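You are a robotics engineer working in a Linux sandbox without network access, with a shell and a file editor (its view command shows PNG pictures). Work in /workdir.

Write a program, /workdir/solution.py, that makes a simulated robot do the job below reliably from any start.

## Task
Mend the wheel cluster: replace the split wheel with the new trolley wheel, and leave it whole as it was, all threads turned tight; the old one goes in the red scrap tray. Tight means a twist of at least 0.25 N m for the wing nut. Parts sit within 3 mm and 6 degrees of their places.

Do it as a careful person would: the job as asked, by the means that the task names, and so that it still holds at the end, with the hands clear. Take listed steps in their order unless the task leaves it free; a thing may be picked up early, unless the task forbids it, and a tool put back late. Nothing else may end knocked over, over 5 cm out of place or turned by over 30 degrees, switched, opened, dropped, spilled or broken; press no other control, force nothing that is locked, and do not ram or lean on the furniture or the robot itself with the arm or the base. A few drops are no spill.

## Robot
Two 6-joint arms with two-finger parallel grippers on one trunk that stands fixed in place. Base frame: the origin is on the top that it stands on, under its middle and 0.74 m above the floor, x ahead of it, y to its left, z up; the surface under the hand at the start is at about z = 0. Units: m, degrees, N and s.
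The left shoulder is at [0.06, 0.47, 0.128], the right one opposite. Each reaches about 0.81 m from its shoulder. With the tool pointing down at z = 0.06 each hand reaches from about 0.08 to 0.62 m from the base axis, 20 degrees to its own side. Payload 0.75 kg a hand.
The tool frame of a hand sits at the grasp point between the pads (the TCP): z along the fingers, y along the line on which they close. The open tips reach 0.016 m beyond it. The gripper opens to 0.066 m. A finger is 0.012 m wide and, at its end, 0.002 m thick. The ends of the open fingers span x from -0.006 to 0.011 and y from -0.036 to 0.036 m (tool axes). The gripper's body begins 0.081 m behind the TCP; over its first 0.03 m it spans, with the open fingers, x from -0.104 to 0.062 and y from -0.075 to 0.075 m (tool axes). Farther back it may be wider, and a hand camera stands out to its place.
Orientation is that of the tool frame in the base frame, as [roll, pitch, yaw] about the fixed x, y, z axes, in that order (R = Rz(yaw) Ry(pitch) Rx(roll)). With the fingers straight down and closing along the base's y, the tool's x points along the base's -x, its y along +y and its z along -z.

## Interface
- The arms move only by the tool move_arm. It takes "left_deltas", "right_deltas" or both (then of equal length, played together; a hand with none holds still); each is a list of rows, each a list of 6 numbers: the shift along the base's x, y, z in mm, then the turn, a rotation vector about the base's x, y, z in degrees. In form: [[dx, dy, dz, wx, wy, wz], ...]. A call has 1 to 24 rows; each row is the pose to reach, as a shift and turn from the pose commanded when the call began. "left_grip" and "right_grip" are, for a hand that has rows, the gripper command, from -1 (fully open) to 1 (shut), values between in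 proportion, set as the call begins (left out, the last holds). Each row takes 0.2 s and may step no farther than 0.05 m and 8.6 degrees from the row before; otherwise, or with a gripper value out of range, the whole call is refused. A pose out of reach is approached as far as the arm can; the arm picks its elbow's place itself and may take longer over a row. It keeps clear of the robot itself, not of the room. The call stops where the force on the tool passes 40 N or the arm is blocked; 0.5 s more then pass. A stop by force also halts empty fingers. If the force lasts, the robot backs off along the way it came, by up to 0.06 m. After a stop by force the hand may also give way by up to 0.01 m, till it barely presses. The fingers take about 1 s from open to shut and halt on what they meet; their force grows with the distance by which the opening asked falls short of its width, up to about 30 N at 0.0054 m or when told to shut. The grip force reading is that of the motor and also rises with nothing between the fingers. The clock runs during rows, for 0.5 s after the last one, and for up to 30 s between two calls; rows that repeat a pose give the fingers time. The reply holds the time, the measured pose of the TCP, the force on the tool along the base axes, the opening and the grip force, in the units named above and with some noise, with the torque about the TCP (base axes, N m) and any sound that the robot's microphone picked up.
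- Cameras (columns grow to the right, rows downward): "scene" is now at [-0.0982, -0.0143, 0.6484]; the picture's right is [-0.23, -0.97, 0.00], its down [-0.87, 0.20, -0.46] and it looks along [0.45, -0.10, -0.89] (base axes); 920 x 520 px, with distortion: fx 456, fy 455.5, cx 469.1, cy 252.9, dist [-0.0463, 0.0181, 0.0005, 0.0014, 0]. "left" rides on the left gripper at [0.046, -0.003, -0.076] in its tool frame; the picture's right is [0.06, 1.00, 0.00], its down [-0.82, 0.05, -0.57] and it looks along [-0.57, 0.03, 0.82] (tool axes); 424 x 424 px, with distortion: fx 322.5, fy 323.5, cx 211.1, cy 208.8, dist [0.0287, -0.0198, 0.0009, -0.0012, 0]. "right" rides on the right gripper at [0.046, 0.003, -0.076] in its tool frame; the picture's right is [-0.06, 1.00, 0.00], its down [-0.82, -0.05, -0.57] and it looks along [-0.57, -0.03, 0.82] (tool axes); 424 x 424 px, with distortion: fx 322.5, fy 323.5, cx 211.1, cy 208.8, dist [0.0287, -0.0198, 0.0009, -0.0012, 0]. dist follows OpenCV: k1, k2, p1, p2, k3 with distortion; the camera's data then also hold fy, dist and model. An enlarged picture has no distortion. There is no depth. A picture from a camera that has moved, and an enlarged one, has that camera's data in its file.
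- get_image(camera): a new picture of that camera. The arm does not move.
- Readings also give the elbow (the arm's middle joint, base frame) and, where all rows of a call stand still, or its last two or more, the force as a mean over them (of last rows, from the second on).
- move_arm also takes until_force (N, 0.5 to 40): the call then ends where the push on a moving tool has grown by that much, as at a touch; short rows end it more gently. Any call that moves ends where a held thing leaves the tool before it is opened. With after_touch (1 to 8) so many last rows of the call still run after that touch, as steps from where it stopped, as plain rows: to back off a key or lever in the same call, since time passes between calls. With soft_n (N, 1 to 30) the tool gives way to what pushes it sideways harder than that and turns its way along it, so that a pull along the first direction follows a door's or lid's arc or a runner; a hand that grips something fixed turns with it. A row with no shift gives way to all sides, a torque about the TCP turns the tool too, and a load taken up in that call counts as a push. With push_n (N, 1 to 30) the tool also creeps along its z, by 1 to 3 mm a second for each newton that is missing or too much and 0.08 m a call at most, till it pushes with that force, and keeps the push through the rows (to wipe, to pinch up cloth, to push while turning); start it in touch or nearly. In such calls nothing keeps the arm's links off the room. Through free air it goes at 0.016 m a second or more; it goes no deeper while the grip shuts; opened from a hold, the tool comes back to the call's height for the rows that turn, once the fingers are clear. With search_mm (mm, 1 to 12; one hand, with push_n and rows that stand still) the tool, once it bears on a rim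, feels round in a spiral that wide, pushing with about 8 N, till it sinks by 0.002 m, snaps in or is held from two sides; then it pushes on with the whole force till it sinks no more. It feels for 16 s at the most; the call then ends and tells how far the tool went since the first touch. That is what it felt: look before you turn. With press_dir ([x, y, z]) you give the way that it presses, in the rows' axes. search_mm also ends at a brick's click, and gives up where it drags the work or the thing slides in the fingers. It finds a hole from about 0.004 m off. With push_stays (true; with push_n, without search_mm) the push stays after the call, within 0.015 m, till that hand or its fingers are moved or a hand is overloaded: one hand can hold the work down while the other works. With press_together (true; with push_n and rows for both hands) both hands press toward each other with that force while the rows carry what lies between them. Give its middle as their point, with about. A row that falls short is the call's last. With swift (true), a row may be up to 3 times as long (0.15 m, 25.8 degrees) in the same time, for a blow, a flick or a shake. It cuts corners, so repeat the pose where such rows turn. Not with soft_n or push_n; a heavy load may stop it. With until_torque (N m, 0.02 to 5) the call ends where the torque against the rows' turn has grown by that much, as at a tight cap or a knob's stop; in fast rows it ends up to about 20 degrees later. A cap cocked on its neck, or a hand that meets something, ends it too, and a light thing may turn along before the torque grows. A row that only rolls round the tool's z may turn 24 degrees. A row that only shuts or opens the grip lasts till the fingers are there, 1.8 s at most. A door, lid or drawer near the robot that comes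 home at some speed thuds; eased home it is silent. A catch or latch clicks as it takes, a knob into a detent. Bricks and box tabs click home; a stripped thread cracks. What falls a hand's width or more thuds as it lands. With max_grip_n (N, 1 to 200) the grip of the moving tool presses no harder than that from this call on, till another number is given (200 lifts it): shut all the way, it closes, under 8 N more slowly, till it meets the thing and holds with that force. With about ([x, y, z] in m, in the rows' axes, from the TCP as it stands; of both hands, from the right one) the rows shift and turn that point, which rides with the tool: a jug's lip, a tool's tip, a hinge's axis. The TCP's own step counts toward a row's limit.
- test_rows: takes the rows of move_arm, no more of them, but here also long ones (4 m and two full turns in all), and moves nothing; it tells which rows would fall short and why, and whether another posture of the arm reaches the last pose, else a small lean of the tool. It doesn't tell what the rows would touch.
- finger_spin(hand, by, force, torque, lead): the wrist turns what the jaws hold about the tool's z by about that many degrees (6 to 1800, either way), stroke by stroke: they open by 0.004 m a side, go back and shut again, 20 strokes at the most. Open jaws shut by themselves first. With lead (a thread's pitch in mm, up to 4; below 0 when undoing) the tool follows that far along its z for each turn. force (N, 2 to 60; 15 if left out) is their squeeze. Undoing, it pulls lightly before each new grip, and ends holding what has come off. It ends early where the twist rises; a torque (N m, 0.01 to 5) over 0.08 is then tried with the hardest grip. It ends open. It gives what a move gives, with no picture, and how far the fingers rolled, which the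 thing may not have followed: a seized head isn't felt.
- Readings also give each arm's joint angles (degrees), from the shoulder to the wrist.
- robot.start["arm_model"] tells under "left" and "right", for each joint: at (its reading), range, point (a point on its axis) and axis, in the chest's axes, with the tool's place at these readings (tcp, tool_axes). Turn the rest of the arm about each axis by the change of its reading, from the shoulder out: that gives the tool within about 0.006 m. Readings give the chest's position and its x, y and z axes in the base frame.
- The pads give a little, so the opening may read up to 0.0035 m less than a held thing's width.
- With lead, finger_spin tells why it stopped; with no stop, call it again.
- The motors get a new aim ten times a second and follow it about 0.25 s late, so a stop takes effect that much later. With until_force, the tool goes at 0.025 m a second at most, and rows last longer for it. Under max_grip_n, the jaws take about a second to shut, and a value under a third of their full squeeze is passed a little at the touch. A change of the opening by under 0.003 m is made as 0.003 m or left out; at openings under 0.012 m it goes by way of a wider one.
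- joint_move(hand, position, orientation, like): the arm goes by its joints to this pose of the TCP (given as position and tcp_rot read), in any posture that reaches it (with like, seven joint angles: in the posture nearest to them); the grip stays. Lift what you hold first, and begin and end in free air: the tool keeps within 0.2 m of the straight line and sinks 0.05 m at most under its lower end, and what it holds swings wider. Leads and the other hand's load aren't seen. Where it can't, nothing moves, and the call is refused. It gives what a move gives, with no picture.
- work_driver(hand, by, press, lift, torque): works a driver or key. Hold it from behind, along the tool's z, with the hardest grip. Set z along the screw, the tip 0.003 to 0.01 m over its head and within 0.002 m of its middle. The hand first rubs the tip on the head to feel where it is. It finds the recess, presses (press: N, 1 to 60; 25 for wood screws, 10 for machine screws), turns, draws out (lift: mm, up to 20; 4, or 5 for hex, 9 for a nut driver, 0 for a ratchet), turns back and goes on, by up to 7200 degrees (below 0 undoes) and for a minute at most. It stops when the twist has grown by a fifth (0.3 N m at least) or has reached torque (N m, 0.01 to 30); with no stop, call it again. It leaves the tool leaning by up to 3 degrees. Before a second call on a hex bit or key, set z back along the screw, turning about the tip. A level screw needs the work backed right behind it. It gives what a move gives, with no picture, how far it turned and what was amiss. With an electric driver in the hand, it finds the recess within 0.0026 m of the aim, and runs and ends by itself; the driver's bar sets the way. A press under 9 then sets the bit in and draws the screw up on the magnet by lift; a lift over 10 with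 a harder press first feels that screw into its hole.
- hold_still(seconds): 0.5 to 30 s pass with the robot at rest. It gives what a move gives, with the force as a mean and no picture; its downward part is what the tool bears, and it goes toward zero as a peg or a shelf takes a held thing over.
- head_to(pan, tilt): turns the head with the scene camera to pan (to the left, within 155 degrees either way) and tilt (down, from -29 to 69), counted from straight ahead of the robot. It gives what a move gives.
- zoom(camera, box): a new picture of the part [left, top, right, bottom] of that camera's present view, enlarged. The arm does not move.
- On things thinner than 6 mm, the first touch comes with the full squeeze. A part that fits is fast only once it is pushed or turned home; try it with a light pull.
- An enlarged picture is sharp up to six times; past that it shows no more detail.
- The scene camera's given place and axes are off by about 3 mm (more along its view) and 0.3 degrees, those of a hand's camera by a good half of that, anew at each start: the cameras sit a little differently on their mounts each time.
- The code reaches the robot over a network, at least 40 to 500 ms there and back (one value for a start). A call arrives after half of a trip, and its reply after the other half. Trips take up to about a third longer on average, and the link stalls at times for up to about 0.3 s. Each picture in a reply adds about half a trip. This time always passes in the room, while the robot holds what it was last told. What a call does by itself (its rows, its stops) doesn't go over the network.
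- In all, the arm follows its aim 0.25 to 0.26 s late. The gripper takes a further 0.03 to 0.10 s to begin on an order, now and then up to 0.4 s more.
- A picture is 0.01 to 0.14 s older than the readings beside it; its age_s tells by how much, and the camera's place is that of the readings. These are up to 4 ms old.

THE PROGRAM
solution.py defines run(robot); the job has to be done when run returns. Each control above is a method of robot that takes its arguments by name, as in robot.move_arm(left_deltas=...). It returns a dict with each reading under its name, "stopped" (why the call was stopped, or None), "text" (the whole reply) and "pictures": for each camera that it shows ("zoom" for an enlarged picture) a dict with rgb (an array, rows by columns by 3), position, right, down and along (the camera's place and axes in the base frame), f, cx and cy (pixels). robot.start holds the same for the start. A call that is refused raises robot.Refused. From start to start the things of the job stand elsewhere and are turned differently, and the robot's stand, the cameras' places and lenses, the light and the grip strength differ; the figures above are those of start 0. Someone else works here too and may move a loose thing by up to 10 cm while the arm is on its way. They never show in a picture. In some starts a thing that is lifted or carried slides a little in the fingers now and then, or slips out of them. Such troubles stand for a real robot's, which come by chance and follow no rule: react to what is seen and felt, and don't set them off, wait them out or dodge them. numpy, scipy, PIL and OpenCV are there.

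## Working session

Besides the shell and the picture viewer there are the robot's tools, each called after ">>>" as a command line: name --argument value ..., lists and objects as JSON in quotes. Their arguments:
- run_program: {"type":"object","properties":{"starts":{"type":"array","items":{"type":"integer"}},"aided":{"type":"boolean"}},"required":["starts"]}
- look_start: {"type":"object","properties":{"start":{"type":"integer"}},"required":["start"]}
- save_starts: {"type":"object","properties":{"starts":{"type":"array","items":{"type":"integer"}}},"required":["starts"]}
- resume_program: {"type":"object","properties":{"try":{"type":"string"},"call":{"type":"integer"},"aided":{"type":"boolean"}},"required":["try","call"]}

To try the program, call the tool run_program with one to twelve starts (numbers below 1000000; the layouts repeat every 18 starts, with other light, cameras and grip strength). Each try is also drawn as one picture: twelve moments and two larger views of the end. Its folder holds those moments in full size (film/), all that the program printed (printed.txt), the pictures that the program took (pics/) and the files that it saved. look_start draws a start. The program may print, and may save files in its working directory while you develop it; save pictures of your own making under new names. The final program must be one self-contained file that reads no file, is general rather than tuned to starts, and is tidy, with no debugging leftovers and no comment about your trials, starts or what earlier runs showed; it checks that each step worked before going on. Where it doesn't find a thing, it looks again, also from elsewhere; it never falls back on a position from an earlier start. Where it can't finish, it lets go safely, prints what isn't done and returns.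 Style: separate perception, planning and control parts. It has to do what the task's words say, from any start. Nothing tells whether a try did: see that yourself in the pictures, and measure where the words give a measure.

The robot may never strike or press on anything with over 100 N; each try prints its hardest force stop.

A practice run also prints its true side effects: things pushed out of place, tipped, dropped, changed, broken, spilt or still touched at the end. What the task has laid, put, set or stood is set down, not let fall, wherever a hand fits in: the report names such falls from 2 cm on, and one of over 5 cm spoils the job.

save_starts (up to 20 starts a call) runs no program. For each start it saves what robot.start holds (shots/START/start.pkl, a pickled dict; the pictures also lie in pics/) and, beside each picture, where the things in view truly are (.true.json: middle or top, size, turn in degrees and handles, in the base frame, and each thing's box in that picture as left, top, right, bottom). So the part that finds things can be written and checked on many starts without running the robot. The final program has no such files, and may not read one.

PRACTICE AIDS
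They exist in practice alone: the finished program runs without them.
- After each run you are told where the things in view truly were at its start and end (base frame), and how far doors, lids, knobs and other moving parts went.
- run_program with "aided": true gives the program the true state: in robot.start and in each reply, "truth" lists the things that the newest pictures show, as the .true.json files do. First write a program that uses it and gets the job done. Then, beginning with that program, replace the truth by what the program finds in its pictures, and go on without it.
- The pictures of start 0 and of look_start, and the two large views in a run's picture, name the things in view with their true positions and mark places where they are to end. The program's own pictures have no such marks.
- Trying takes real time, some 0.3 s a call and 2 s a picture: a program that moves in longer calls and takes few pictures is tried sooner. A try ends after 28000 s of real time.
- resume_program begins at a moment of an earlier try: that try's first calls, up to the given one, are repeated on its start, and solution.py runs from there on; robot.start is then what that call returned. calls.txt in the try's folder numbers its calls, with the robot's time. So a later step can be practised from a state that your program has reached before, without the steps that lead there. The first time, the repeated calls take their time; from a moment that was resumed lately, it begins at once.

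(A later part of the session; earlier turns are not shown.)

```bash
cd /workdir; cat src/f_control.py src/e_planning.py
```

```text
# ========================================================================= control

class Link:
    """The robot's controls, with the latest readings kept at hand."""

    def __init__(self, robot):
        self.robot, self.readings = robot, robot.start

    def call(self, control, **arguments):
        try:
            reply = getattr(self.robot, control)(**arguments)
        except self.robot.Refused as refusal:
            raise Trouble(f"{control} was refused: {refusal}") from refusal
        if "left_position" in reply:
            self.readings = reply
        return reply

    def picture(self, camera, box=None):
        if box is None:
            return Picture(self.call("get_image", camera=camera)["pictures"][camera])
        return Picture(self.call("zoom", camera=camera, box=[int(v) for v in box])["pictures"]["zoom"])


class Arm:
    """Moves one hand to true poses, leading each joint by its sag and its friction."""

    STIFFNESS = np.array([2.2, 1.45, 2.9, 0.4, 1.9, 0.2])      # N m per degree
    SAG = np.array([2.7, 0.58])                                # degrees per metre of lever

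    def __init__(self, link, hand):
        self.link, self.hand, self.side = link, hand, 1 if hand == "left" else -1
        start = link.robot.start
        self.chain = Chain(start, hand)
        self.calibration = Calibration(self.chain, inv(self.read_pose) @ Picture(start["pictures"][hand]).pose)
        self.aim = self.read_pose           # the commanded pose
        self.adrift = True                  # the commanded pose is only roughly known
        self.bias = np.zeros(6)
        self.friction = np.array([0.14, 1.12, 0.45, 0.1, 0.11, 0.2])
        self.failures = []                  # poses that it did not get to
        self._joints = None, None

    # ---- state

    def reading(self, name):
        return np.array(self.link.readings[f"{self.hand}_{name}"])

    @property
    def read_pose(self):
        rotation = Rotation.from_euler("xyz", self.reading("tcp_rot"), degrees=True)
        return frame(rotation.as_matrix(), self.reading("position"))

    @property
    def joints(self):
        if self._joints[0] is not self.link.readings:
            rough = self.chain.counted(self.reading("joint angles"))
            self._joints = self.link.readings, self.chain.solve(self.read_pose, rough)
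        return self._joints[1]

    @property
    def tool(self):
        return self.calibration.tool(self.joints)

    @property
    def opening(self):
        return float(self.reading("opening"))

    @property
    def twist(self):
        return float(self.reading("moment")[2])

    def look(self):
        """A picture from the hand's camera, placed by the calibration."""
        picture = self.link.picture(self.hand)
        picture.pose = self.tool @ self.calibration.mount
        return picture

    def fingers(self):
        return moved(finger_shape(self.opening), self.tool)

    def joints_for(self, goal):
        joints = self.joints.copy()
        swing = wrap(bearing(self.tool[:3, 3] - self.chain.shoulder) - bearing(goal[:3, 3] - self.chain.shoulder))
        joints[[0, 5]] += swing, swing + wrap(heading(goal) - heading(self.tool))
        joints = self.chain.solve(goal, joints, self.calibration.tool)
        joints[5] = wrap(joints[5])
        return joints

    def path(self, poses):
        """The joints for one pose after another, or None if one is out of reach."""
        path = [self.joints]
        for pose in poses:
            path.append(self.chain.solve(pose, path[-1], self.calibration.tool))
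            beyond = (path[-1] < self.chain.limits[:, 0] + 1) | (path[-1] > self.chain.limits[:, 1] - 1)
            if beyond.any() or apart(pose, self.calibration.tool(path[-1]))[0] > MM:
                return None
        return path[1:]

    # ---- commands

    def holding_aim(self, joints):
        """The joint command under which the arm rests at these joints."""
        sag = np.zeros(6)
        sag[1:3] = self.SAG * self.chain.levers(joints)
        return joints - sag + self.bias

    def anchor(self):
        """Give an absolute command, so that the commanded pose is known. In free air only."""
        aim = self.chain.pose(self.holding_aim(self.joints))
        angles = Rotation.from_matrix(aim[:3, :3]).as_euler("xyz", degrees=True)
        self.link.call("joint_move", hand=self.hand, position=aim[:3, 3].tolist(),
                       orientation=angles.tolist(), like=self.reading("joint angles").tolist())
        self.aim, self.adrift = aim, False

    def send(self, rows, opening=None, **options):
        """One call of move_arm. Returns why the arm was stopped, or None."""
        if opening is not None:
            options[f"{self.hand}_grip"] = float(np.clip(1 - 2 * opening / FULL_OPENING, -1, 1))
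        options[f"{self.hand}_deltas"] = np.array(rows, float).tolist()
        stopped = self.link.call("move_arm", **options)["stopped"]
        if stopped:
            self.aim, self.adrift = self.chain.pose(self.holding_aim(self.joints)), True
        return stopped

    def play(self, aims, opening=None):
        """Send commanded poses as rows, in as many rows and calls as it takes."""
        fine = []
        for before, aim in zip([self.aim] + aims, aims):
            distance, angle = apart(aim, before)
            count = int(max(distance / 0.045, angle / 8.3)) + 1
            fine += [between(before, aim, (i + 1) / count) for i in range(count)]
        while fine:
            rows = [gap(aim, self.aim) * np.repeat([1 / MM, 180 / np.pi], 3) for aim in fine[:24]]
            rows = list(itertools.takewhile(lambda row: norm(row[3:]) < 170, rows))
            stopped = self.send(rows, opening)
            if stopped:
                raise Trouble(stopped)
            self.aim, fine = fine[len(rows) - 1], fine[len(rows):]

    def follow(self, poses, opening=None, press=0.0, free=True):
        """Pass through true poses and end pressing down with so many newtons.

        free: the hand meets nothing, so that its lag tells of the joints' sag and friction.
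        """
        path, before, lead, aims = self.path(poses), self.joints, np.zeros(6), []
        if path is None:
            raise Trouble(f"the {self.hand} arm does not reach")
        for joints in path:
            lead = np.clip(lead + (joints - before) / 0.05, -1, 1)
            aims.append(self.holding_aim(joints) + lead * self.friction)
            before = joints
        push = self.chain.jacobian(before)[2] * -press / self.STIFFNESS
        aims += [aims[-1] + push] * 2 + [self.holding_aim(before) + push]
        self.play([self.chain.pose(aim) for aim in aims], opening)
        if free:
            error = np.clip(self.joints - before, -0.6, 0.6) * (np.abs(lead) == 1)
            self.bias -= 0.5 * error
            self.friction = np.maximum(self.friction - 0.15 * lead * error, 0.05)

    def move(self, goal, pace=0.02, **options):
        self.follow(straight(self.tool, goal, pace), **options)

    def settle(self, goal, within=0.5 * MM, pace=0.006):
        """Move, and correct until the tool is that near."""
        for _ in range(6):
            error = norm(gap(goal, self.tool)[:3] * [1, 1, 0.6])
            if error < within and apart(goal, self.tool)[1] < 1:
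                return
            self.move(goal, pace)
        if error > within + 2 * MM:
            raise Trouble(f"the {self.hand} hand stays {error / MM:.0f} mm off its goal")

    def slide(self, goal, forces=(0,), slack=5 * MM):
        """Take what is held up or down to goal, a little at a time. Returns whether it got there.

        Where it lags by more than slack, the forces are tried one after another.
        """
        sense = np.sign(goal[2, 3] - self.tool[2, 3])
        while True:
            way = sense * (goal[2, 3] - self.tool[2, 3])
            left = way - 0.010 if way > 0.013 else 0
            step = raised(goal, -sense * left)
            for force in forces:
                self.move(step, (3 if left else 1.5) * MM, press=-sense * force, free=False)
                if sense * (step[2, 3] - self.tool[2, 3]) < (5 * MM if left else slack):
                    break
            else:
                return False
            if not left:
                return True

    def grip(self, opening):
        self.play([self.aim], opening)
        return self.opening

    def back_off(self):
        """Lift the hand clear after a stop, and make its commanded pose known again."""
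        self.play([raised(self.aim, height) for height in (0.01, 0.02, 0.03)])
        self.anchor()

    def roll(self, angle, rise=0.0, wait=0, opening=None, **options):
        """Turn the last joint alone to an angle, after so many rows. Returns why it stopped."""
        turn = angle + self.bias[5] - self.chain.solve(self.aim, self.joints)[5]
        count = int(abs(turn) / 22.5) + 1
        shares = np.r_[np.zeros(wait), np.arange(1, count + 1) / count]
        rows = [[0, 0, rise * share / MM, *(-self.aim[:3, 2] * turn * share)] for share in shares]
        stopped = self.send(rows, opening, **options)
        if not stopped:
            self.aim = raised(self.aim, rise) @ level(yaw=-turn)
        return stopped


Held = namedtuple("Held", "thing hold grip width")      # hold: the thing's pose in the tool's frame


class Hands:
    """Both arms: one at a time is out over the table while the other rests at the side."""

    def __init__(self, link, world):
        self.world, self.arms = world, [Arm(link, "left"), Arm(link, "right")]
        self.out, self.held = None, None

    def rest_pose(self, arm):
        """Out of the head's view; with a load, low over the table."""
        if self.held:
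            return pointing_down((0.30, arm.side * 0.42, 0.07), heading(arm.tool))
        return pointing_down((0.27, arm.side * 0.46, 0.29), 180)

    def clear_view(self):
        for arm in self.arms:
            arm.anchor()
            arm.move(self.rest_pose(arm), 0.035)

    def rest(self):
        if self.out:
            self.travel(self.out, self.rest_pose(self.out))
        if not self.held:
            self.out = None

    def travel(self, arm, goal, opening=FULL_OPENING):
        """Go over everything to goal, or to the lowest pose above it that has room to spare."""
        if self.out is not arm:
            self.rest()
        self.out = arm
        if arm.adrift:
            arm.back_off()
        if self.held:
            thing, hold, grip, _ = self.held
            arm.follow(plan_route(arm, self.world.relief(thing), goal, grip.width, load_points(thing.kind, hold)))
            self.check_hold()
        else:
            arm.follow(plan_route(arm, self.world.relief(), goal, opening, hand_points(0)[0]), opening)

    def shut(self, grip):
        """Close the fingers on a part."""
        width = self.out.grip(0)
        if abs(width - grip.width) > 3.5 * MM:
            self.out.grip(grip.opening)
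            raise Trouble(f"the fingers shut to {width / MM:.0f} mm")

    def check_hold(self):
        """Note where the held thing is now; raises Lost if it has left the fingers."""
        thing, hold, _, width = self.held
        thing.pose = self.out.tool @ hold
        if self.out.opening < 0.6 * width:
            self.held = None
            raise Lost("it slipped out of the fingers")

    def let_go(self, grip):
        """Open the fingers and rise clear."""
        self.held = None
        self.out.grip(grip.opening)
        self.travel(self.out, self.out.tool, grip.opening)


# ======================================================================== planning

Plan = namedtuple("Plan", "pose grip cost")
# Where a part is to go. entry: the height of what it has to be threaded on, or None.
Place = namedtuple("Place", "pose entry")

NO_PLAN = Plan(None, None, np.inf)
WANTED_ROOM = np.array([2, 6, 14]) * MM       # round the fingertips, the fingers and the body
TRAVEL_HEIGHT = 0.044                         # clears any loose part, wherever it may lie
TURNING_HEIGHT = WING_TIPS.height + WING_TIPS.pad[2]
HALF_SWEEP = 105


def crowding(relief, pose, opening):
    """The cost of how little room the hand has at a pose; infinite if it would touch."""
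    room = np.array([relief.room(carry(pose, points)) for points in hand_points(opening)])
    return np.inf if room.min() < 0 else 3 * np.maximum(1 - room / WANTED_ROOM, 0).sum()


def strain(arm, pose, slack=8):
    """The cost of the arm's posture at and over a pose; infinite if out of reach."""
    cost = 0.0
    for height in (0, 0.05):
        goal = raised(pose, height)
        joints = arm.joints_for(goal)
        bend = joints[2] - arm.chain.straight_elbow
        if (apart(goal, arm.calibration.tool(joints))[0] > MM or bend < 18
                or (np.abs(joints - arm.chain.limits.mean(1)) > np.ptp(arm.chain.limits, axis=1) / 2 - slack).any()):
            return np.inf
        cost += max(0, 45 - bend) / 40 + abs(joints - arm.joints)[5] / 500
    near_failures = sum(distance < 0.02 and angle < 20 for distance, angle in map(partial(apart, pose), arm.failures))
    return cost + 4 * near_failures


def best_plan(arm, relief, options):
    """The cheapest of some plans, counting in room and posture."""
    options = [plan._replace(cost=plan.cost + crowding(relief, plan.pose, plan.grip.opening)) for plan in options]
    best = NO_PLAN
    for plan in sorted(options, key=lambda plan: plan.cost)[:60]:
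        if plan.cost >= best.cost:
            break
        best = min(best, plan._replace(cost=plan.cost + strain(arm, plan.pose)), key=lambda plan: plan.cost)
    return best


def tip_rise(relief, pose, grip):
    """How much higher the hand has to be for its fingertips to touch nothing."""
    tips = carry(pose, hand_points(grip.opening)[0])
    return max(0, (relief.under(tips)[:, 0] - tips[:, 2]).max() + 0.3 * MM)


def closing_yaws(arm, thing, grip):
    """The headings of the hand with which its fingers close level on the thing, and their costs."""
    if grip.axis is not None:
        across = thing.pose[:3, grip.axis]
        return [(bearing(across) + side, 0) for side in (90, -90) if abs(across[2]) < 0.55]
    if lean(thing.pose) > 6:
        return [(bearing(thing.pose[:3, 2]) + side, 0) for side in (0, 180)]
    if thing.kind is PLATE:         # best with one of its arms in full view of the camera
        return [(heading(thing.pose) + turn, float(turn % 120 > 0)) for turn in range(0, 360, 20)]
    return [(heading(arm.tool) + turn, 0) for turn in range(0, 360, 15)]


def plan_grasp(arm, world, thing):
    relief, options, axis = world.relief(thing), [], thing.pose[:3, 2]
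    for grip in thing.kind.grips:
        contact = carry(thing.pose, [0, 0, grip.height])
        for yaw, cost in closing_yaws(arm, thing, grip):
            aligned = -np.degrees(np.arctan2(axis @ level(yaw=yaw)[:3, 0], axis[2]))
            for pitch in {*range(-40, 41, 10), float(np.clip(aligned, -25, 25))}:
                pose = pointing_down(contact, yaw) @ pitched(pitch) @ frame(origin=np.negative(grip.pad))
                rise = tip_rise(relief, pose, grip)
                if rise < FINGER_REACH - grip.pad[2] - 2.5 * MM:
                    options.append(Plan(raised(pose, rise), grip,
                                        grip.cost + cost + abs(pitch - aligned) / 12 + rise / (4 * MM)))
    return best_plan(arm, relief, options)


def plan_place(arm, world, thing, hold, grip, place):
    """The tool's pose for setting a thing down; hold is the thing's pose in the tool's frame.

    On the table, a thing that is held askew is brought as near upright as the hand can lean.
    """
    now = pointing_down((0, 0, 0), heading(arm.tool)) @ hold
    tilt, askew = lean(now), inv(upright(now)) @ now
    if place.entry and thing.kind is PLATE:
        yaws = [(heading(place.pose) + turn, float(turn > 0)) for turn in (0, 120, 240)]
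    else:
        yaws = [(heading(upright(now)) + turn, 0) for turn in range(0, 360, 15)]
    relief, options = world.relief(thing), []
    for left in [0] if place.entry else np.arange(0, tilt + 1, 5):
        lying = between(np.eye(4), askew, left / max(tilt, 1))
        lying = raised(lying, -carry(lying, corners(thing.kind.shape))[:, 2].min())
        for yaw, cost in yaws:
            pose = level(*place.pose[:3, 3], yaw) @ lying @ inv(hold)
            slant, rise = 180 - lean(pose), tip_rise(relief, pose, grip)
            if slant < (27 if place.entry else 48) and rise < 10 * MM:
                options.append(Plan(raised(pose, rise), grip, cost + left / 4 + slant / 40 + rise / (2 * MM)))
    return best_plan(arm, relief, options)


def free_places(arm, world, thing, near, kept=()):
    """Places on the bare table for a thing: first those that are roomy and near a point.

    kept: (point, radius) of patches that are to stay free.
    """
    bare = (world.relief(thing).heights <= 0).astype(np.uint8)
    points = Relief.cell_points()[::5, ::5].reshape(-1, 3)
    room = cv2.distanceTransform(bare, cv2.DIST_L2, 5)[::5, ::5].ravel() * Relief.CELL
    for point, radius in [*kept, *world.taken]:
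        room = np.minimum(room, norm(points - point, axis=1) - radius)
    room -= thing.kind.radius
    reach = norm((points - arm.chain.shoulder)[:, :2], axis=1)
    usable = ((room > 0.012) & (reach > 0.2) & (reach < 0.53) & (points[:, 0] > 0.07)
              & (np.abs(points[:, 1]) < 0.42) & (norm(points, axis=1) > 0.17))
    costs = norm((points - near)[:, :2], axis=1) + np.maximum(reach - 0.42, 0) + 8 * np.maximum(0.03 - room, 0)
    return [Place(level(*point), None) for point in points[usable][np.argsort(costs[usable])]]


def sweep_middle(arm, world, nut):
    """The heading about which the hand has most room to swing to and fro over a nut."""
    relief = world.relief(nut)
    place = [*nut.pose[:2, 3], NUT_SEAT + TURNING_HEIGHT]
    yaws = np.arange(0, 360, 15)
    room = np.array([min(crowding(relief, pointing_down(place, yaw), WING_TIPS.opening), 20) for yaw in yaws])
    wrist = np.abs(wrap(arm.joints_for(pointing_down(place, 0))[5] + yaws))
    costs = [room[np.abs(wrap(yaws - yaw)) <= HALF_SWEEP].sum() for yaw in yaws] + wrist / 100
    return yaws[np.argmin(np.where(wrist < 168 - HALF_SWEEP, costs, np.inf))]


def plan_turning_grip(nut, middle, sense):
    """The grip on a nut's wing tips that lies farthest back in the sweep.

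    To do it up, the fingers take it deeper, where they bear more twist, once it is on its thread.
    """
    yaw = middle + wrap(heading(nut.pose) - middle + 12 * sense, 180) - 12 * sense
    deeper = 2 * MM if sense < 0 and nut.pose[2, 3] < THREAD_TOP - THREAD_PITCH else 0
    return Plan(pointing_down(nut.pose[:3, 3] + [0, 0, TURNING_HEIGHT - deeper], yaw), WING_TIPS, 0.0)


def viewpoints(arm, world, point, height):
    """Tool poses from which the camera sees a point; the first three look from well apart."""
    relief, found = world.relief(), []
    leeway = 0.003 if arm.calibration.views else 0.022
    for yaw in range(0, 360, 15):
        place = point + level(yaw=yaw)[:3, :3] @ [0.6 * height, 0, height]
        outward = (place - arm.chain.shoulder) * [1, 1, 0]
        pose = pointing_down(place - outward * max(0, 1 - 0.52 / norm(outward)), yaw)
        seen = carry(inv(pose @ arm.calibration.mount), point)
        near_by = [level(*shift) @ pose for shift in itertools.product((-leeway, leeway), repeat=2)]
        if (norm(seen[:2]) < 0.4 * seen[2] and all(crowding(relief, other, FULL_OPENING) < 4 for other in near_by)
                and strain(arm, pose) < 4):
            found.append((arm.joints_for(pose)[5], pose))
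    if len(found) < 3:
        return [pose for _, pose in found]
    wrist = np.array([angle for angle, _ in found])

    def spacing(trio):
        return np.minimum(np.abs(np.diff(wrist[list(trio)])), 85).prod() ** 0.5 - 0.1 * np.abs(wrist[list(trio)]).max()

    trio = max(itertools.combinations(np.argsort(wrist), 3), key=spacing)
    trio = min(trio, trio[::-1], key=lambda order: abs(wrist[order[0]] - arm.joints[5]))
    return [found[i][1] for i in [*trio, *(i for i in range(0, len(found), 3) if i not in trio)]]


def straight(start, end, pace, turn=None):
    """Poses along a line; turn is the change of heading, where that is not the shortest one."""
    turn = wrap(heading(end) - heading(start)) if turn is None else turn
    unturned = frame(level(yaw=-turn)[:3, :3] @ end[:3, :3], end[:3, 3])
    distance, tilt = apart(unturned, start)
    count = int(np.ceil(max(distance / pace, np.hypot(turn, tilt) / 7, 1e-3)))
    poses = [between(start, unturned, (i + 1) / count) for i in range(count)]
    return [frame(level(yaw=turn * (i + 1) / count)[:3, :3] @ pose[:3, :3], pose[:3, 3]) for i, pose in enumerate(poses)]


def arched(relief, track, points):
    """The track, lifted so that points that ride with the tool pass over all that is low.

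    It rises on the spot, and comes down at its end as far as there is room to spare.
    """
    poses, start = np.array(track), track[0]
    heights, ceiling = poses[:, 2, 3].copy(), max(poses[:, 2, 3].max(), 0.11) + 0.07
    for index, pose in enumerate(poses):
        spots = carry(pose, points)
        needed = pose[2, 3] + np.maximum(relief.under(spots)[:, -1], TRAVEL_HEIGHT) - spots[:, 2]
        heights[index] = needed[needed < ceiling].max(initial=pose[2, 3])
    end = raised(track[-1], heights[-1] - track[-1][2, 3])
    arch = np.minimum(np.maximum.accumulate(heights), np.maximum.accumulate(heights[::-1])[::-1])
    poses[:, 2, 3] = np.max([arch, np.r_[arch[1:], 0], np.r_[0, arch[:-1]]], axis=0)
    return straight(start, poses[0], 0.012) + list(poses[1:]) + straight(poses[-1], end, 0.015)


def plan_route(arm, relief, goal, opening, load):
    """Poses that lead from the tool, over and round everything, to a little above goal.

    load: points of what the hand holds, in the tool's frame.
    """
    start, points = arm.tool, np.vstack([*hand_points(opening), load])
    change = arm.joints_for(goal) - arm.joints
    turn = change[5] - change[0]
    turn += wrap(heading(goal) - heading(start) - turn)
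    _, y, z = (start + goal)[:3, 3] / 2
    tracks = [straight(start, goal, 0.02, turn)]
    for hub in (goal[:3, 3], start[:3, 3], (0.21, y, z), (0.23, arm.side * 0.2, z)):
        before, after = frame(start[:3, :3], hub), frame(goal[:3, :3], hub)
        tracks.append(straight(start, before, 0.02) + straight(before, after, 0.02, turn)
                      + straight(after, goal, 0.02))
    routes = []
    for track in tracks:
        route = arched(relief, [start] + track, points)
        intrusions = np.array([relief.intrusions(carry(pose, points)) for pose in route])
        if intrusions[:, 0].max() <= intrusions[0, 0]:
            closeness = np.count_nonzero(intrusions, axis=1).sum()
            routes.append((len(route) + 2 * closeness + max(pose[2, 3] for pose in route) / 0.004, route))
    for _, route in sorted(routes, key=lambda entry: entry[0]):
        if arm.path(route) is not None:
            return route
    raise NoWay("there is no clear way for the hand")


def load_points(kind, hold):
    """Points that fill a held thing, in the tool's frame."""
    ticks = np.linspace(-1, 1, 3 + 2 * int(kind.radius / 0.012)) * kind.radius
    top = corners(kind.shape)[:, 2].max()
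    return carry(hold, [(x, y, z) for x in ticks for y in ticks for z in (0, top)
                        if np.hypot(x, y) < 1.02 * kind.radius])
```

```bash
cd /workdir; cat src/a_geometry.py src/b_parts.py src/c_world.py
```

```text
"""Mend the wheel cluster: exchange the split wheel for the new one.

The wing nuts and the star plate are taken off and laid on the table, the split wheel goes to
the scrap tray, the new wheel goes on its axle, and plate and nuts are put back and tightened.

Parts of this file:
  geometry     rigid frames
  part models  the shapes of the parts, as stacks of convex solids, and how to hold them
  perception   fits those shapes to the edges in pictures; keeps track of what lies where
  arm model    kinematics, and the calibration of true against read poses
  planning     grips, places, viewpoints and routes that are in reach and clear
  control      friction-compensated motion of one arm
  the job      the steps, each with its check

Lengths are in metres and angles in degrees, unless a name says otherwise.
"""
import itertools
from collections import namedtuple
from contextlib import suppress
from functools import lru_cache, partial

import cv2
import numpy as np
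from scipy.optimize import least_squares
from scipy.spatial.transform import Rotation

MM = 1e-3
inv = np.linalg.inv
norm = np.linalg.norm


class Trouble(Exception):
    """A step could not be done."""


class Lost(Trouble):
    """A thing is not where it was thought to be."""


class NoWay(Trouble):
    """No route leads to a pose."""


# ======================================================================== geometry

def frame(rotation=None, origin=(0, 0, 0)):
    pose = np.eye(4)
    if rotation is not None:
        pose[:3, :3] = rotation
    pose[:3, 3] = origin
    return pose


def level(x=0.0, y=0.0, z=0.0, yaw=0.0):
    """An upright frame."""
    c, s = np.cos(np.radians(yaw)), np.sin(np.radians(yaw))
    return frame([[c, -s, 0], [s, c, 0], [0, 0, 1]], (x, y, z))


def rotation_by(vector):
    """The rotation matrix of a rotation vector in radians."""
    return cv2.Rodrigues(np.asarray(vector, float))[0]


def pitched(angle):
    return frame(rotation_by([0, np.radians(angle), 0]))


def nudge(step):
    """The frame of a 6-vector: a shift and a rotation vector in radians."""
    return frame(rotation_by(step[3:]), step[:3])


def gap(goal, pose):
    """The shift and the rotation vector (radians) from pose to goal, in their parent's axes."""
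    turn = Rotation.from_matrix(goal[:3, :3] @ pose[:3, :3].T).as_rotvec()
    return np.r_[goal[:3, 3] - pose[:3, 3], turn]


def apart(pose, other):
    """The distance and the angle between two frames."""
    step = gap(pose, other)
    return norm(step[:3]), np.degrees(norm(step[3:]))


def between(start, end, share):
    step = gap(end, start) * share
    return frame(rotation_by(step[3:]) @ start[:3, :3], start[:3, 3] + step[:3])


def carry(pose, points):
    return np.asarray(points) @ pose[:3, :3].T + pose[:3, 3]


def raised(pose, height):
    return level(z=height) @ pose


def bearing(vector):
    return np.degrees(np.arctan2(vector[1], vector[0]))


def heading(pose):
    return bearing(pose[:, 0])


def lean(pose):
    """The angle between a frame's z and the vertical."""
    return np.degrees(np.arccos(np.clip(pose[2, 2], -1, 1)))


def upright(pose):
    """The frame, set upright by the shortest turn."""
    axis = np.cross(pose[:3, 2], [0, 0, 1])
    turn = axis / max(norm(axis), 1e-9) * np.radians(lean(pose))
    return frame(rotation_by(turn) @ pose[:3, :3], pose[:3, 3])


def wrap(angle, period=360.0):
    return (angle + period / 2) % period - period / 2


def spread(shift_mm, turn_deg):
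    """Standard deviations of a pose as a 6-vector, from one or three numbers of each kind."""
    return np.r_[np.ones(3) * shift_mm * MM, np.radians(np.ones(3) * turn_deg)]


def pointing_down(place, yaw):
    """A tool pose with the fingers down and the hand's camera on the side that yaw names."""
    return level(*place, yaw) @ np.diag([1.0, -1.0, -1.0, 1.0])


# ===================================================================== part models
# A shape is a list of convex solids, those that hide others first. A solid's tone is how it
# should look (warmth, lightness); only solids marked as traced have edges that are fitted.

Solid = namedtuple("Solid", "points tone traced")

TONES = {
    "table": (0.0, 0.0), "wood": (0.20, -0.08), "blue": (-0.32, -0.16), "brass": (0.36, -0.12),
    "steel": (0.0, -0.02), "tyre": (-0.04, -0.10), "orange": (0.48, -0.12),
    "worn tyre": (0.02, -0.26), "worn hub": (0.22, -0.26), "black": (0.0, -0.36),
    "bore": (0.22, -0.40), "red": (0.36, -0.18),
}

STUD_CIRCLE, STUD_BEARINGS = 0.060, (180.0, 60.0, -60.0)
WHEEL_SEAT, PLATE_SEAT, NUT_SEAT, THREAD_TOP, STUD_TOP = 0.033, 0.062, 0.065, 0.073, 0.076
THREAD_PITCH = 1.25 * MM
TRAY_INSIDE, TRAY_FLOOR, TRAY_RIM = 0.060, 0.004, 0.030
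FINGER_REACH, FULL_OPENING = 0.0165, 0.066


def solid(points_mm, tone, traced=True):
    return Solid(np.asarray(points_mm, float) * MM, TONES[tone], traced)


def lathe(profile_mm, tone, traced=True, at=(0, 0)):
    """A solid of revolution from (radius, height) pairs."""
    angles = np.linspace(0, 2 * np.pi, 48, endpoint=False)
    return solid([(at[0] + r * np.cos(a), at[1] + r * np.sin(a), z)
                  for r, z in profile_mm for a in angles], tone, traced)


def moved(shape, pose):
    return [part._replace(points=carry(pose, part.points)) for part in shape]


def backdrop(shape):
    """The shape as something that only hides or lies behind what is fitted."""
    return [part._replace(traced=False) for part in shape]


def corners(shape):
    return np.vstack([part.points for part in shape])


def stud_frame(index, z=0.0):
    """The frame of a stud in the cluster's frame, with x pointing outward."""
    return level(yaw=STUD_BEARINGS[index]) @ level(x=STUD_CIRCLE, z=z)


def nut_shape():
    """The wing nut; the origin is under its hub and the wings lie along y."""
    wing = [(7.5, 3.4), (12.9, 4.8), (18.4, 12.8), (18.7, 15), (18.2, 17.3), (16.8, 19.3),
            (14.6, 20.3), (12.3, 20.1), (10.2, 19), (6.5, 11)]
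    wings = [solid([(x, side * r, z) for r, z in wing for x in (-1.5, 1.5)], "brass") for side in (1, -1)]
    return wings + [lathe([(7.85, 0), (7.85, 11.2)], "brass")]


def star_shape():
    """The sheet of the star plate and of the carrier; its arms lie at STUD_BEARINGS."""
    edge = [(8, 19.8), (66, 12.9), (70, 11.6), (73, 9.2), (75, 5.8), (75.7, 2.5)]
    arm = solid([(x, side * y, z) for x, y in edge for side in (1, -1) for z in (0, 3)], "blue")
    arms = [moved([arm], level(yaw=angle))[0] for angle in STUD_BEARINGS]
    return [lathe([(26, 0), (26, 3)], "blue", False)] + arms


def plate_shape():
    """The star plate; the origin is under its knob."""
    return [lathe([(13, 3), (13, 19.5), (11.5, 21)], "black")] + star_shape()


def wheel_shape(split=False):
    """A wheel; the origin is under its bore."""
    hub, tyre = ("worn hub", "worn tyre") if split else ("orange", "tyre")
    profile = [(25, 1.5), (28.6, 3.6), (30, 7), (30, 21), (28.6, 24.4), (25, 26.5)]
    return [lathe([(6.0, 27.2)], "bore"), lathe([(10.5, 28)], hub, False),
            lathe([(20, 26.4)], hub), lathe(profile, tyre), lathe([(10.5, 0)], hub, False)]


def stand_layers(wheels):
    """What stays of the cluster, with good wheels on the given studs, as (height, shape) pairs.

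    The cluster's origin is on the table under the carrier's middle.
    """
    ticks = np.linspace(-1, 1, 9)
    rim = [(s, t) for s in (1, -1) for t in ticks] + [(t, s) for s in (1, -1) for t in ticks]
    board = solid([(90 * x, 100 * y, z) for x, y in rim for z in (1, 12)], "wood")
    screws = [lathe([(3.4, 14.8)], "steel", at=(78 * s, 88 * t)) for s in (1, -1) for t in (1, -1)]
    stud = lathe([(4, 65), (4, 73), (3, 76)], "steel")
    axle = lathe([(5, 32), (5, 62)], "steel", False)
    layers = [(-0.01, screws + [board]), (0.029, backdrop(moved(star_shape(), level(z=0.029)))),
              (0.035, [lathe([(10.5, 32), (10.5, 62)], "steel", False)])]
    for index in range(3):
        layers += [(0.063, moved([stud], stud_frame(index))), (0.030, moved([axle], stud_frame(index)))]
    return layers + [(WHEEL_SEAT, moved(wheel_shape(), stud_frame(index, WHEEL_SEAT))) for index in wheels]


def stacked(layers):
    """One shape from (height, shape) pairs, as seen from above."""
    return [part for _, shape in sorted(layers, key=lambda layer: -layer[0]) for part in shape]


def tray_shape():
    wall = solid([(x, y, z) for x in (60, 64) for y in (-54, 54) for z in (0, 30)], "red")
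    shape = [solid([(x, y, z) for x in (-60, 60) for y in (-60, 60) for z in (0, 4)], "red", False)]
    for angle in range(0, 360, 90):
        shape += moved([wall, lathe([(9, 0), (9, 30)], "red", False, at=(54, 54))], level(yaw=angle))
    return shape


def finger_shape(opening):
    """Both fingers in the tool's frame, as the hand's camera sees them."""
    half, tip = opening / 2 / MM, FINGER_REACH / MM
    shape = []
    for side in (1, -1):
        blade = [(x, side * (half + out), tip - back) for back in (0, 62)
                 for x in (8.8 + 0.25 * back, -1.4 - 0.169 * back) for out in (0, 1 + 0.24 * back)]
        knuckle = [(x, side * (half + out), z) for x in (-12, 28) for out in (1, 40) for z in (-50, -62)]
        shape += [solid(knuckle, "black", False), solid(blade, "black")]
    return shape


@lru_cache
def hand_points(opening):
    """Points on the fingertips, the fingers and the body of a hand, in the tool's frame."""
    half, tip = opening / 2 / MM, FINGER_REACH / MM

    def section(back):
        return [(x, side * (half + out), tip - back) for side in (1, -1)
                for x in np.linspace(-2 - 0.18 * back, 9 + 0.25 * back, 4)
                for out in np.linspace(0, 2 + 0.25 * back, 3)]

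    fingers = [point for back in range(12, 63, 8) for point in section(back)]
    fingers += [(x, side * (half + out), -50) for x in (-12, 8, 28) for out in (0, 13, 26, 40) for side in (1, -1)]
    rail = itertools.product((-30, -12, 7, 26), np.linspace(-76, 76, 9), (-66, -111))
    bracket = [(x, y, z) for y in (-26, 0, 26) for x, z in
               ((-48, -100), (-66, -102), (-84, -96), (-102, -87), (-114, -112), (-85, -130))]
    camera = itertools.product((42, 63), (-14, 14), (-66, -92))
    wrist = itertools.product((-35, 0, 35), (-35, 0, 35), (-140, -190))
    body = [*rail, *bracket, *camera, *wrist]
    return [np.array(points) * MM for points in (section(0) + section(5), fingers, body)]


# A grip closes along the part's x (0), y (1) or any diameter (None), at a height over the part's
# origin, and with that point at `pad` in the tool's frame.
Grip = namedtuple("Grip", "axis height pad width opening cost")

# colour: bounds of log(red/green), log(green/blue) and log brightness, against the table's.
# period: the turn about z that leaves the part alike (0: any). leans: how it may come to lie.
Kind = namedtuple("Kind", "shape radius middle colour period leans grips")

BLUE = ((-2, -2, -3), (-0.18, -0.3, 1))
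WING_TIPS = Grip(1, 0.015, (0.002, 0, 0.005), 0.0355, 0.050, 0.0)
TYRE = Grip(None, 0.014, (0.003, 0, 0.008), 0.059, FULL_OPENING, 0.0)

NUT = Kind(nut_shape(), 0.019, 0.008, ((-0.02, 0.36, -2), (0.38, 2, 1)), 180, (0, 45, 90, 126),
           (WING_TIPS, Grip(0, 0.006, (0.003, 0, 0.0125), 0.015, 0.030, 3.0)))
PLATE = Kind(plate_shape(), 0.076, 0.003, BLUE, 120, (0, 18),
             (Grip(None, 0.013, (0.003, 0, 0.010), 0.025, 0.045, 0.0),))
WHEEL = Kind(wheel_shape(), 0.030, 0.020, ((0.35, 0.28, -1.5), (2, 2, 1)), 0, (0, 25, 55, 90), (TYRE,))
SPLIT_WHEEL = WHEEL._replace(shape=wheel_shape(split=True), colour=((0, -0.03, -3), (0.35, 0.3, -0.85)))
TRAY = Kind(tray_shape(), 0.090, 0.015, ((0.55, -0.2, -3), (3, 0.22, 1)), 90, (0,), ())
CLUSTER = Kind(stacked(stand_layers(range(3)) + [(PLATE_SEAT, moved(plate_shape(), level(z=PLATE_SEAT)))]),
               0.135, 0.062, BLUE, 360, (0,), ())


class Relief:
    """A map of how high things stand over the table, also grown by several margins."""

    CELL, CORNER, SIZE = 2 * MM, np.array([-0.2, -0.66]), (440, 660)
    MARGINS = np.array([0, 2, 4, 6, 10, 14]) * MM
    POLE = [lathe([(52, 62)], "black"), lathe([(35, 1000)], "black")]

    def __init__(self, solids, clutter):
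        heights = np.zeros(self.SIZE, np.float32)
        for part in sorted(solids + self.POLE, key=lambda part: part.points[:, 2].max()):
            cells = np.round((part.points[:, :2] - self.CORNER)[:, ::-1] / self.CELL * 16).astype(np.int32)
            cv2.fillConvexPoly(heights, cv2.convexHull(cells), float(part.points[:, 2].max()), shift=4)
        self.heights = np.maximum(heights, clutter)
        self.grown = np.dstack([cv2.dilate(self.heights, disc(margin / self.CELL)) + margin
                                for margin in self.MARGINS])

    @classmethod
    def cell_points(cls):
        cells = np.stack(np.indices(cls.SIZE), -1) * cls.CELL + cls.CORNER
        return np.dstack([cells, np.zeros(cls.SIZE)])

    def under(self, points):
        """The heights under the points, one for each margin."""
        cells = np.round((points[..., :2] - self.CORNER) / self.CELL).astype(int)
        return self.grown[tuple(np.clip(cells, 0, np.subtract(self.SIZE, 1)).T)]

    def intrusions(self, points):
        """How many of the points lie within each margin round the things."""
        return (points[:, 2:] < self.under(points)).sum(0)

    def room(self, points):
        """The widest margin that all points keep; negative if one lies within something."""
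        kept = (self.intrusions(points) == 0).sum()
        return self.MARGINS[kept - 1] if kept else -1.0

    def meet(self, picture, pixel, height):
        """Where a pixel's ray comes down to that height over what stands there, if in reach."""
        points = picture.pose[:3, 3] + np.arange(0.05, 1.2, 0.002)[:, None] * picture.ray(pixel)
        points = points[points[:, 2] < 0.1]
        floors = self.under(points)[:, 0]
        for point, floor in zip(points, floors):
            if point[2] <= floor + height:
                return point if floor < 0.09 and -0.1 < point[0] < 0.62 and abs(point[1]) < 0.6 else None
        return None


def clutter_heights(picture, known):
    """Whatever is neither bare table nor known, as a steep bank from its near edge on."""
    colours = cv2.GaussianBlur(picture.colours(known), (0, 0), 0.8)
    lightness = colours[..., 2]
    marked = ((norm(colours[..., :2], axis=2) > 0.2) | (lightness < -0.8)
              | (lightness - cv2.blur(lightness, (15, 15)) < -0.09))
    marked &= cv2.dilate((draw(picture, known)[0] >= 0).astype(np.uint8), disc(9)) == 0
    cells = Relief.cell_points()
    spots = picture.project(cells)
    mask = (sample(marked.astype(np.uint8), spots) > 0) | ~picture.holds(spots, 0)
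    mask &= (cells[..., 0] > 0.085) | (np.abs(cells[..., 1]) > 0.085)
    _, groups, stats, _ = cv2.connectedComponentsWithStats(cv2.dilate(mask.astype(np.uint8), disc(8)))
    mask &= stats[groups, cv2.CC_STAT_AREA] > 2000
    mask = cv2.erode(cv2.dilate(mask.astype(np.uint8), disc(35)), disc(30))
    depth = np.maximum(cv2.distanceTransform(mask, cv2.DIST_L2, 5),
                       mask * np.cumsum(mask * (cells[..., 0] > 0.25), axis=0))
    return np.minimum(2.6 * Relief.CELL * depth, 0.25).astype(np.float32)


class Thing:
    """A part that can be moved."""

    def __init__(self, name, kind):
        self.name, self.kind, self.pose = name, kind, None
        self.lost = True            # its pose is at most where it was last
        self.fitted = False         # it sits on the cluster
        self.twist = 0.0            # how tight a nut is

    def fit_at(self, pose):
        self.pose, self.lost, self.fitted = pose, False, True

    @property
    def solids(self):
        return moved(self.kind.shape, self.pose)

    @property
    def middle(self):
        return carry(self.pose, [0, 0, self.kind.middle])


class World:
    """What lies where. The cluster, as first seen, fixes the frame of all poses."""

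    def __init__(self):
        self.cluster, self.stand, self.things = np.eye(4), [], []
        self.clutter = np.zeros(Relief.SIZE, np.float32)
        self.taken = []             # spots of the table where a thing could not be set down
        self.reliefs = {}

    def set_cluster(self, pose, split_stud):
        self.cluster = pose
        good = [index for index in range(3) if index != split_stud]
        self.stand = [(height, moved(shape, pose)) for height, shape in stand_layers(good)]

    def add(self, name, kind):
        self.things.append(Thing(name, kind))
        return self.things[-1]

    def present(self, without):
        return [thing for thing in self.things if thing is not without and not thing.lost]

    def layers(self, without=None):
        """All that is known; only what belongs to the cluster and can't turn on it is traced."""
        return self.stand + [
            (thing.pose[2, 3], thing.solids if thing.fitted and thing.kind is not NUT else backdrop(thing.solids))
            for thing in self.present(without)]

    def solids(self, without=None):
        return stacked(self.layers(without))

    def view(self, picture, thing, height, fingers=()):
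        """A picture of a thing whose origin is at that height, with what hides and what backs it."""
        layers = self.layers(thing)
        front = stacked([layer for layer in layers if layer[0] > height + 0.005])
        return View(picture, [*fingers, *front], stacked([layer for layer in layers if layer[0] <= height + 0.005]))

    def relief(self, without=None):
        key = (len(self.stand), id(self.clutter), *(thing.pose.tobytes() for thing in self.present(without)))
        if key not in self.reliefs:
            self.reliefs = dict(list(self.reliefs.items())[-2:])
            self.reliefs[key] = Relief(self.solids(without), self.clutter)
        return self.reliefs[key]

    def over_board(self, pose):
        return bool(self.stand) and norm((pose - self.cluster)[:2, 3]) < 0.1

    def on_stud(self, thing):
        """Whether a thing is threaded on the studs, or on one of them."""
        local = inv(self.cluster) @ thing.pose
        seats = [np.eye(4)] if thing.kind is PLATE else [stud_frame(index) for index in range(3)]
        return (any(norm((local - seat)[:2, 3]) < 2.5 * MM for seat in seats)
                and WHEEL_SEAT - 0.005 < local[2, 3] < STUD_TOP - MM and lean(local) < 8)

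    @staticmethod
    def in_tray(thing, tray):
        local = inv(tray.pose) @ thing.pose
        return np.abs(local[:2, 3]).max() < TRAY_INSIDE - 0.02 and min(lean(local), 180 - lean(local)) < 10

    def stands_free(self, thing):
        """Whether a thing stands upright on the table, clear of all else."""
        rim = carry(thing.pose, [level(yaw=yaw)[:3, 0] * thing.kind.radius for yaw in range(0, 360, 20)])
        return (lean(thing.pose) < 6 and thing.pose[2, 3] < 0.006
                and self.relief(thing).under(rim)[:, -1].max() < Relief.MARGINS[-1] + MM)
```

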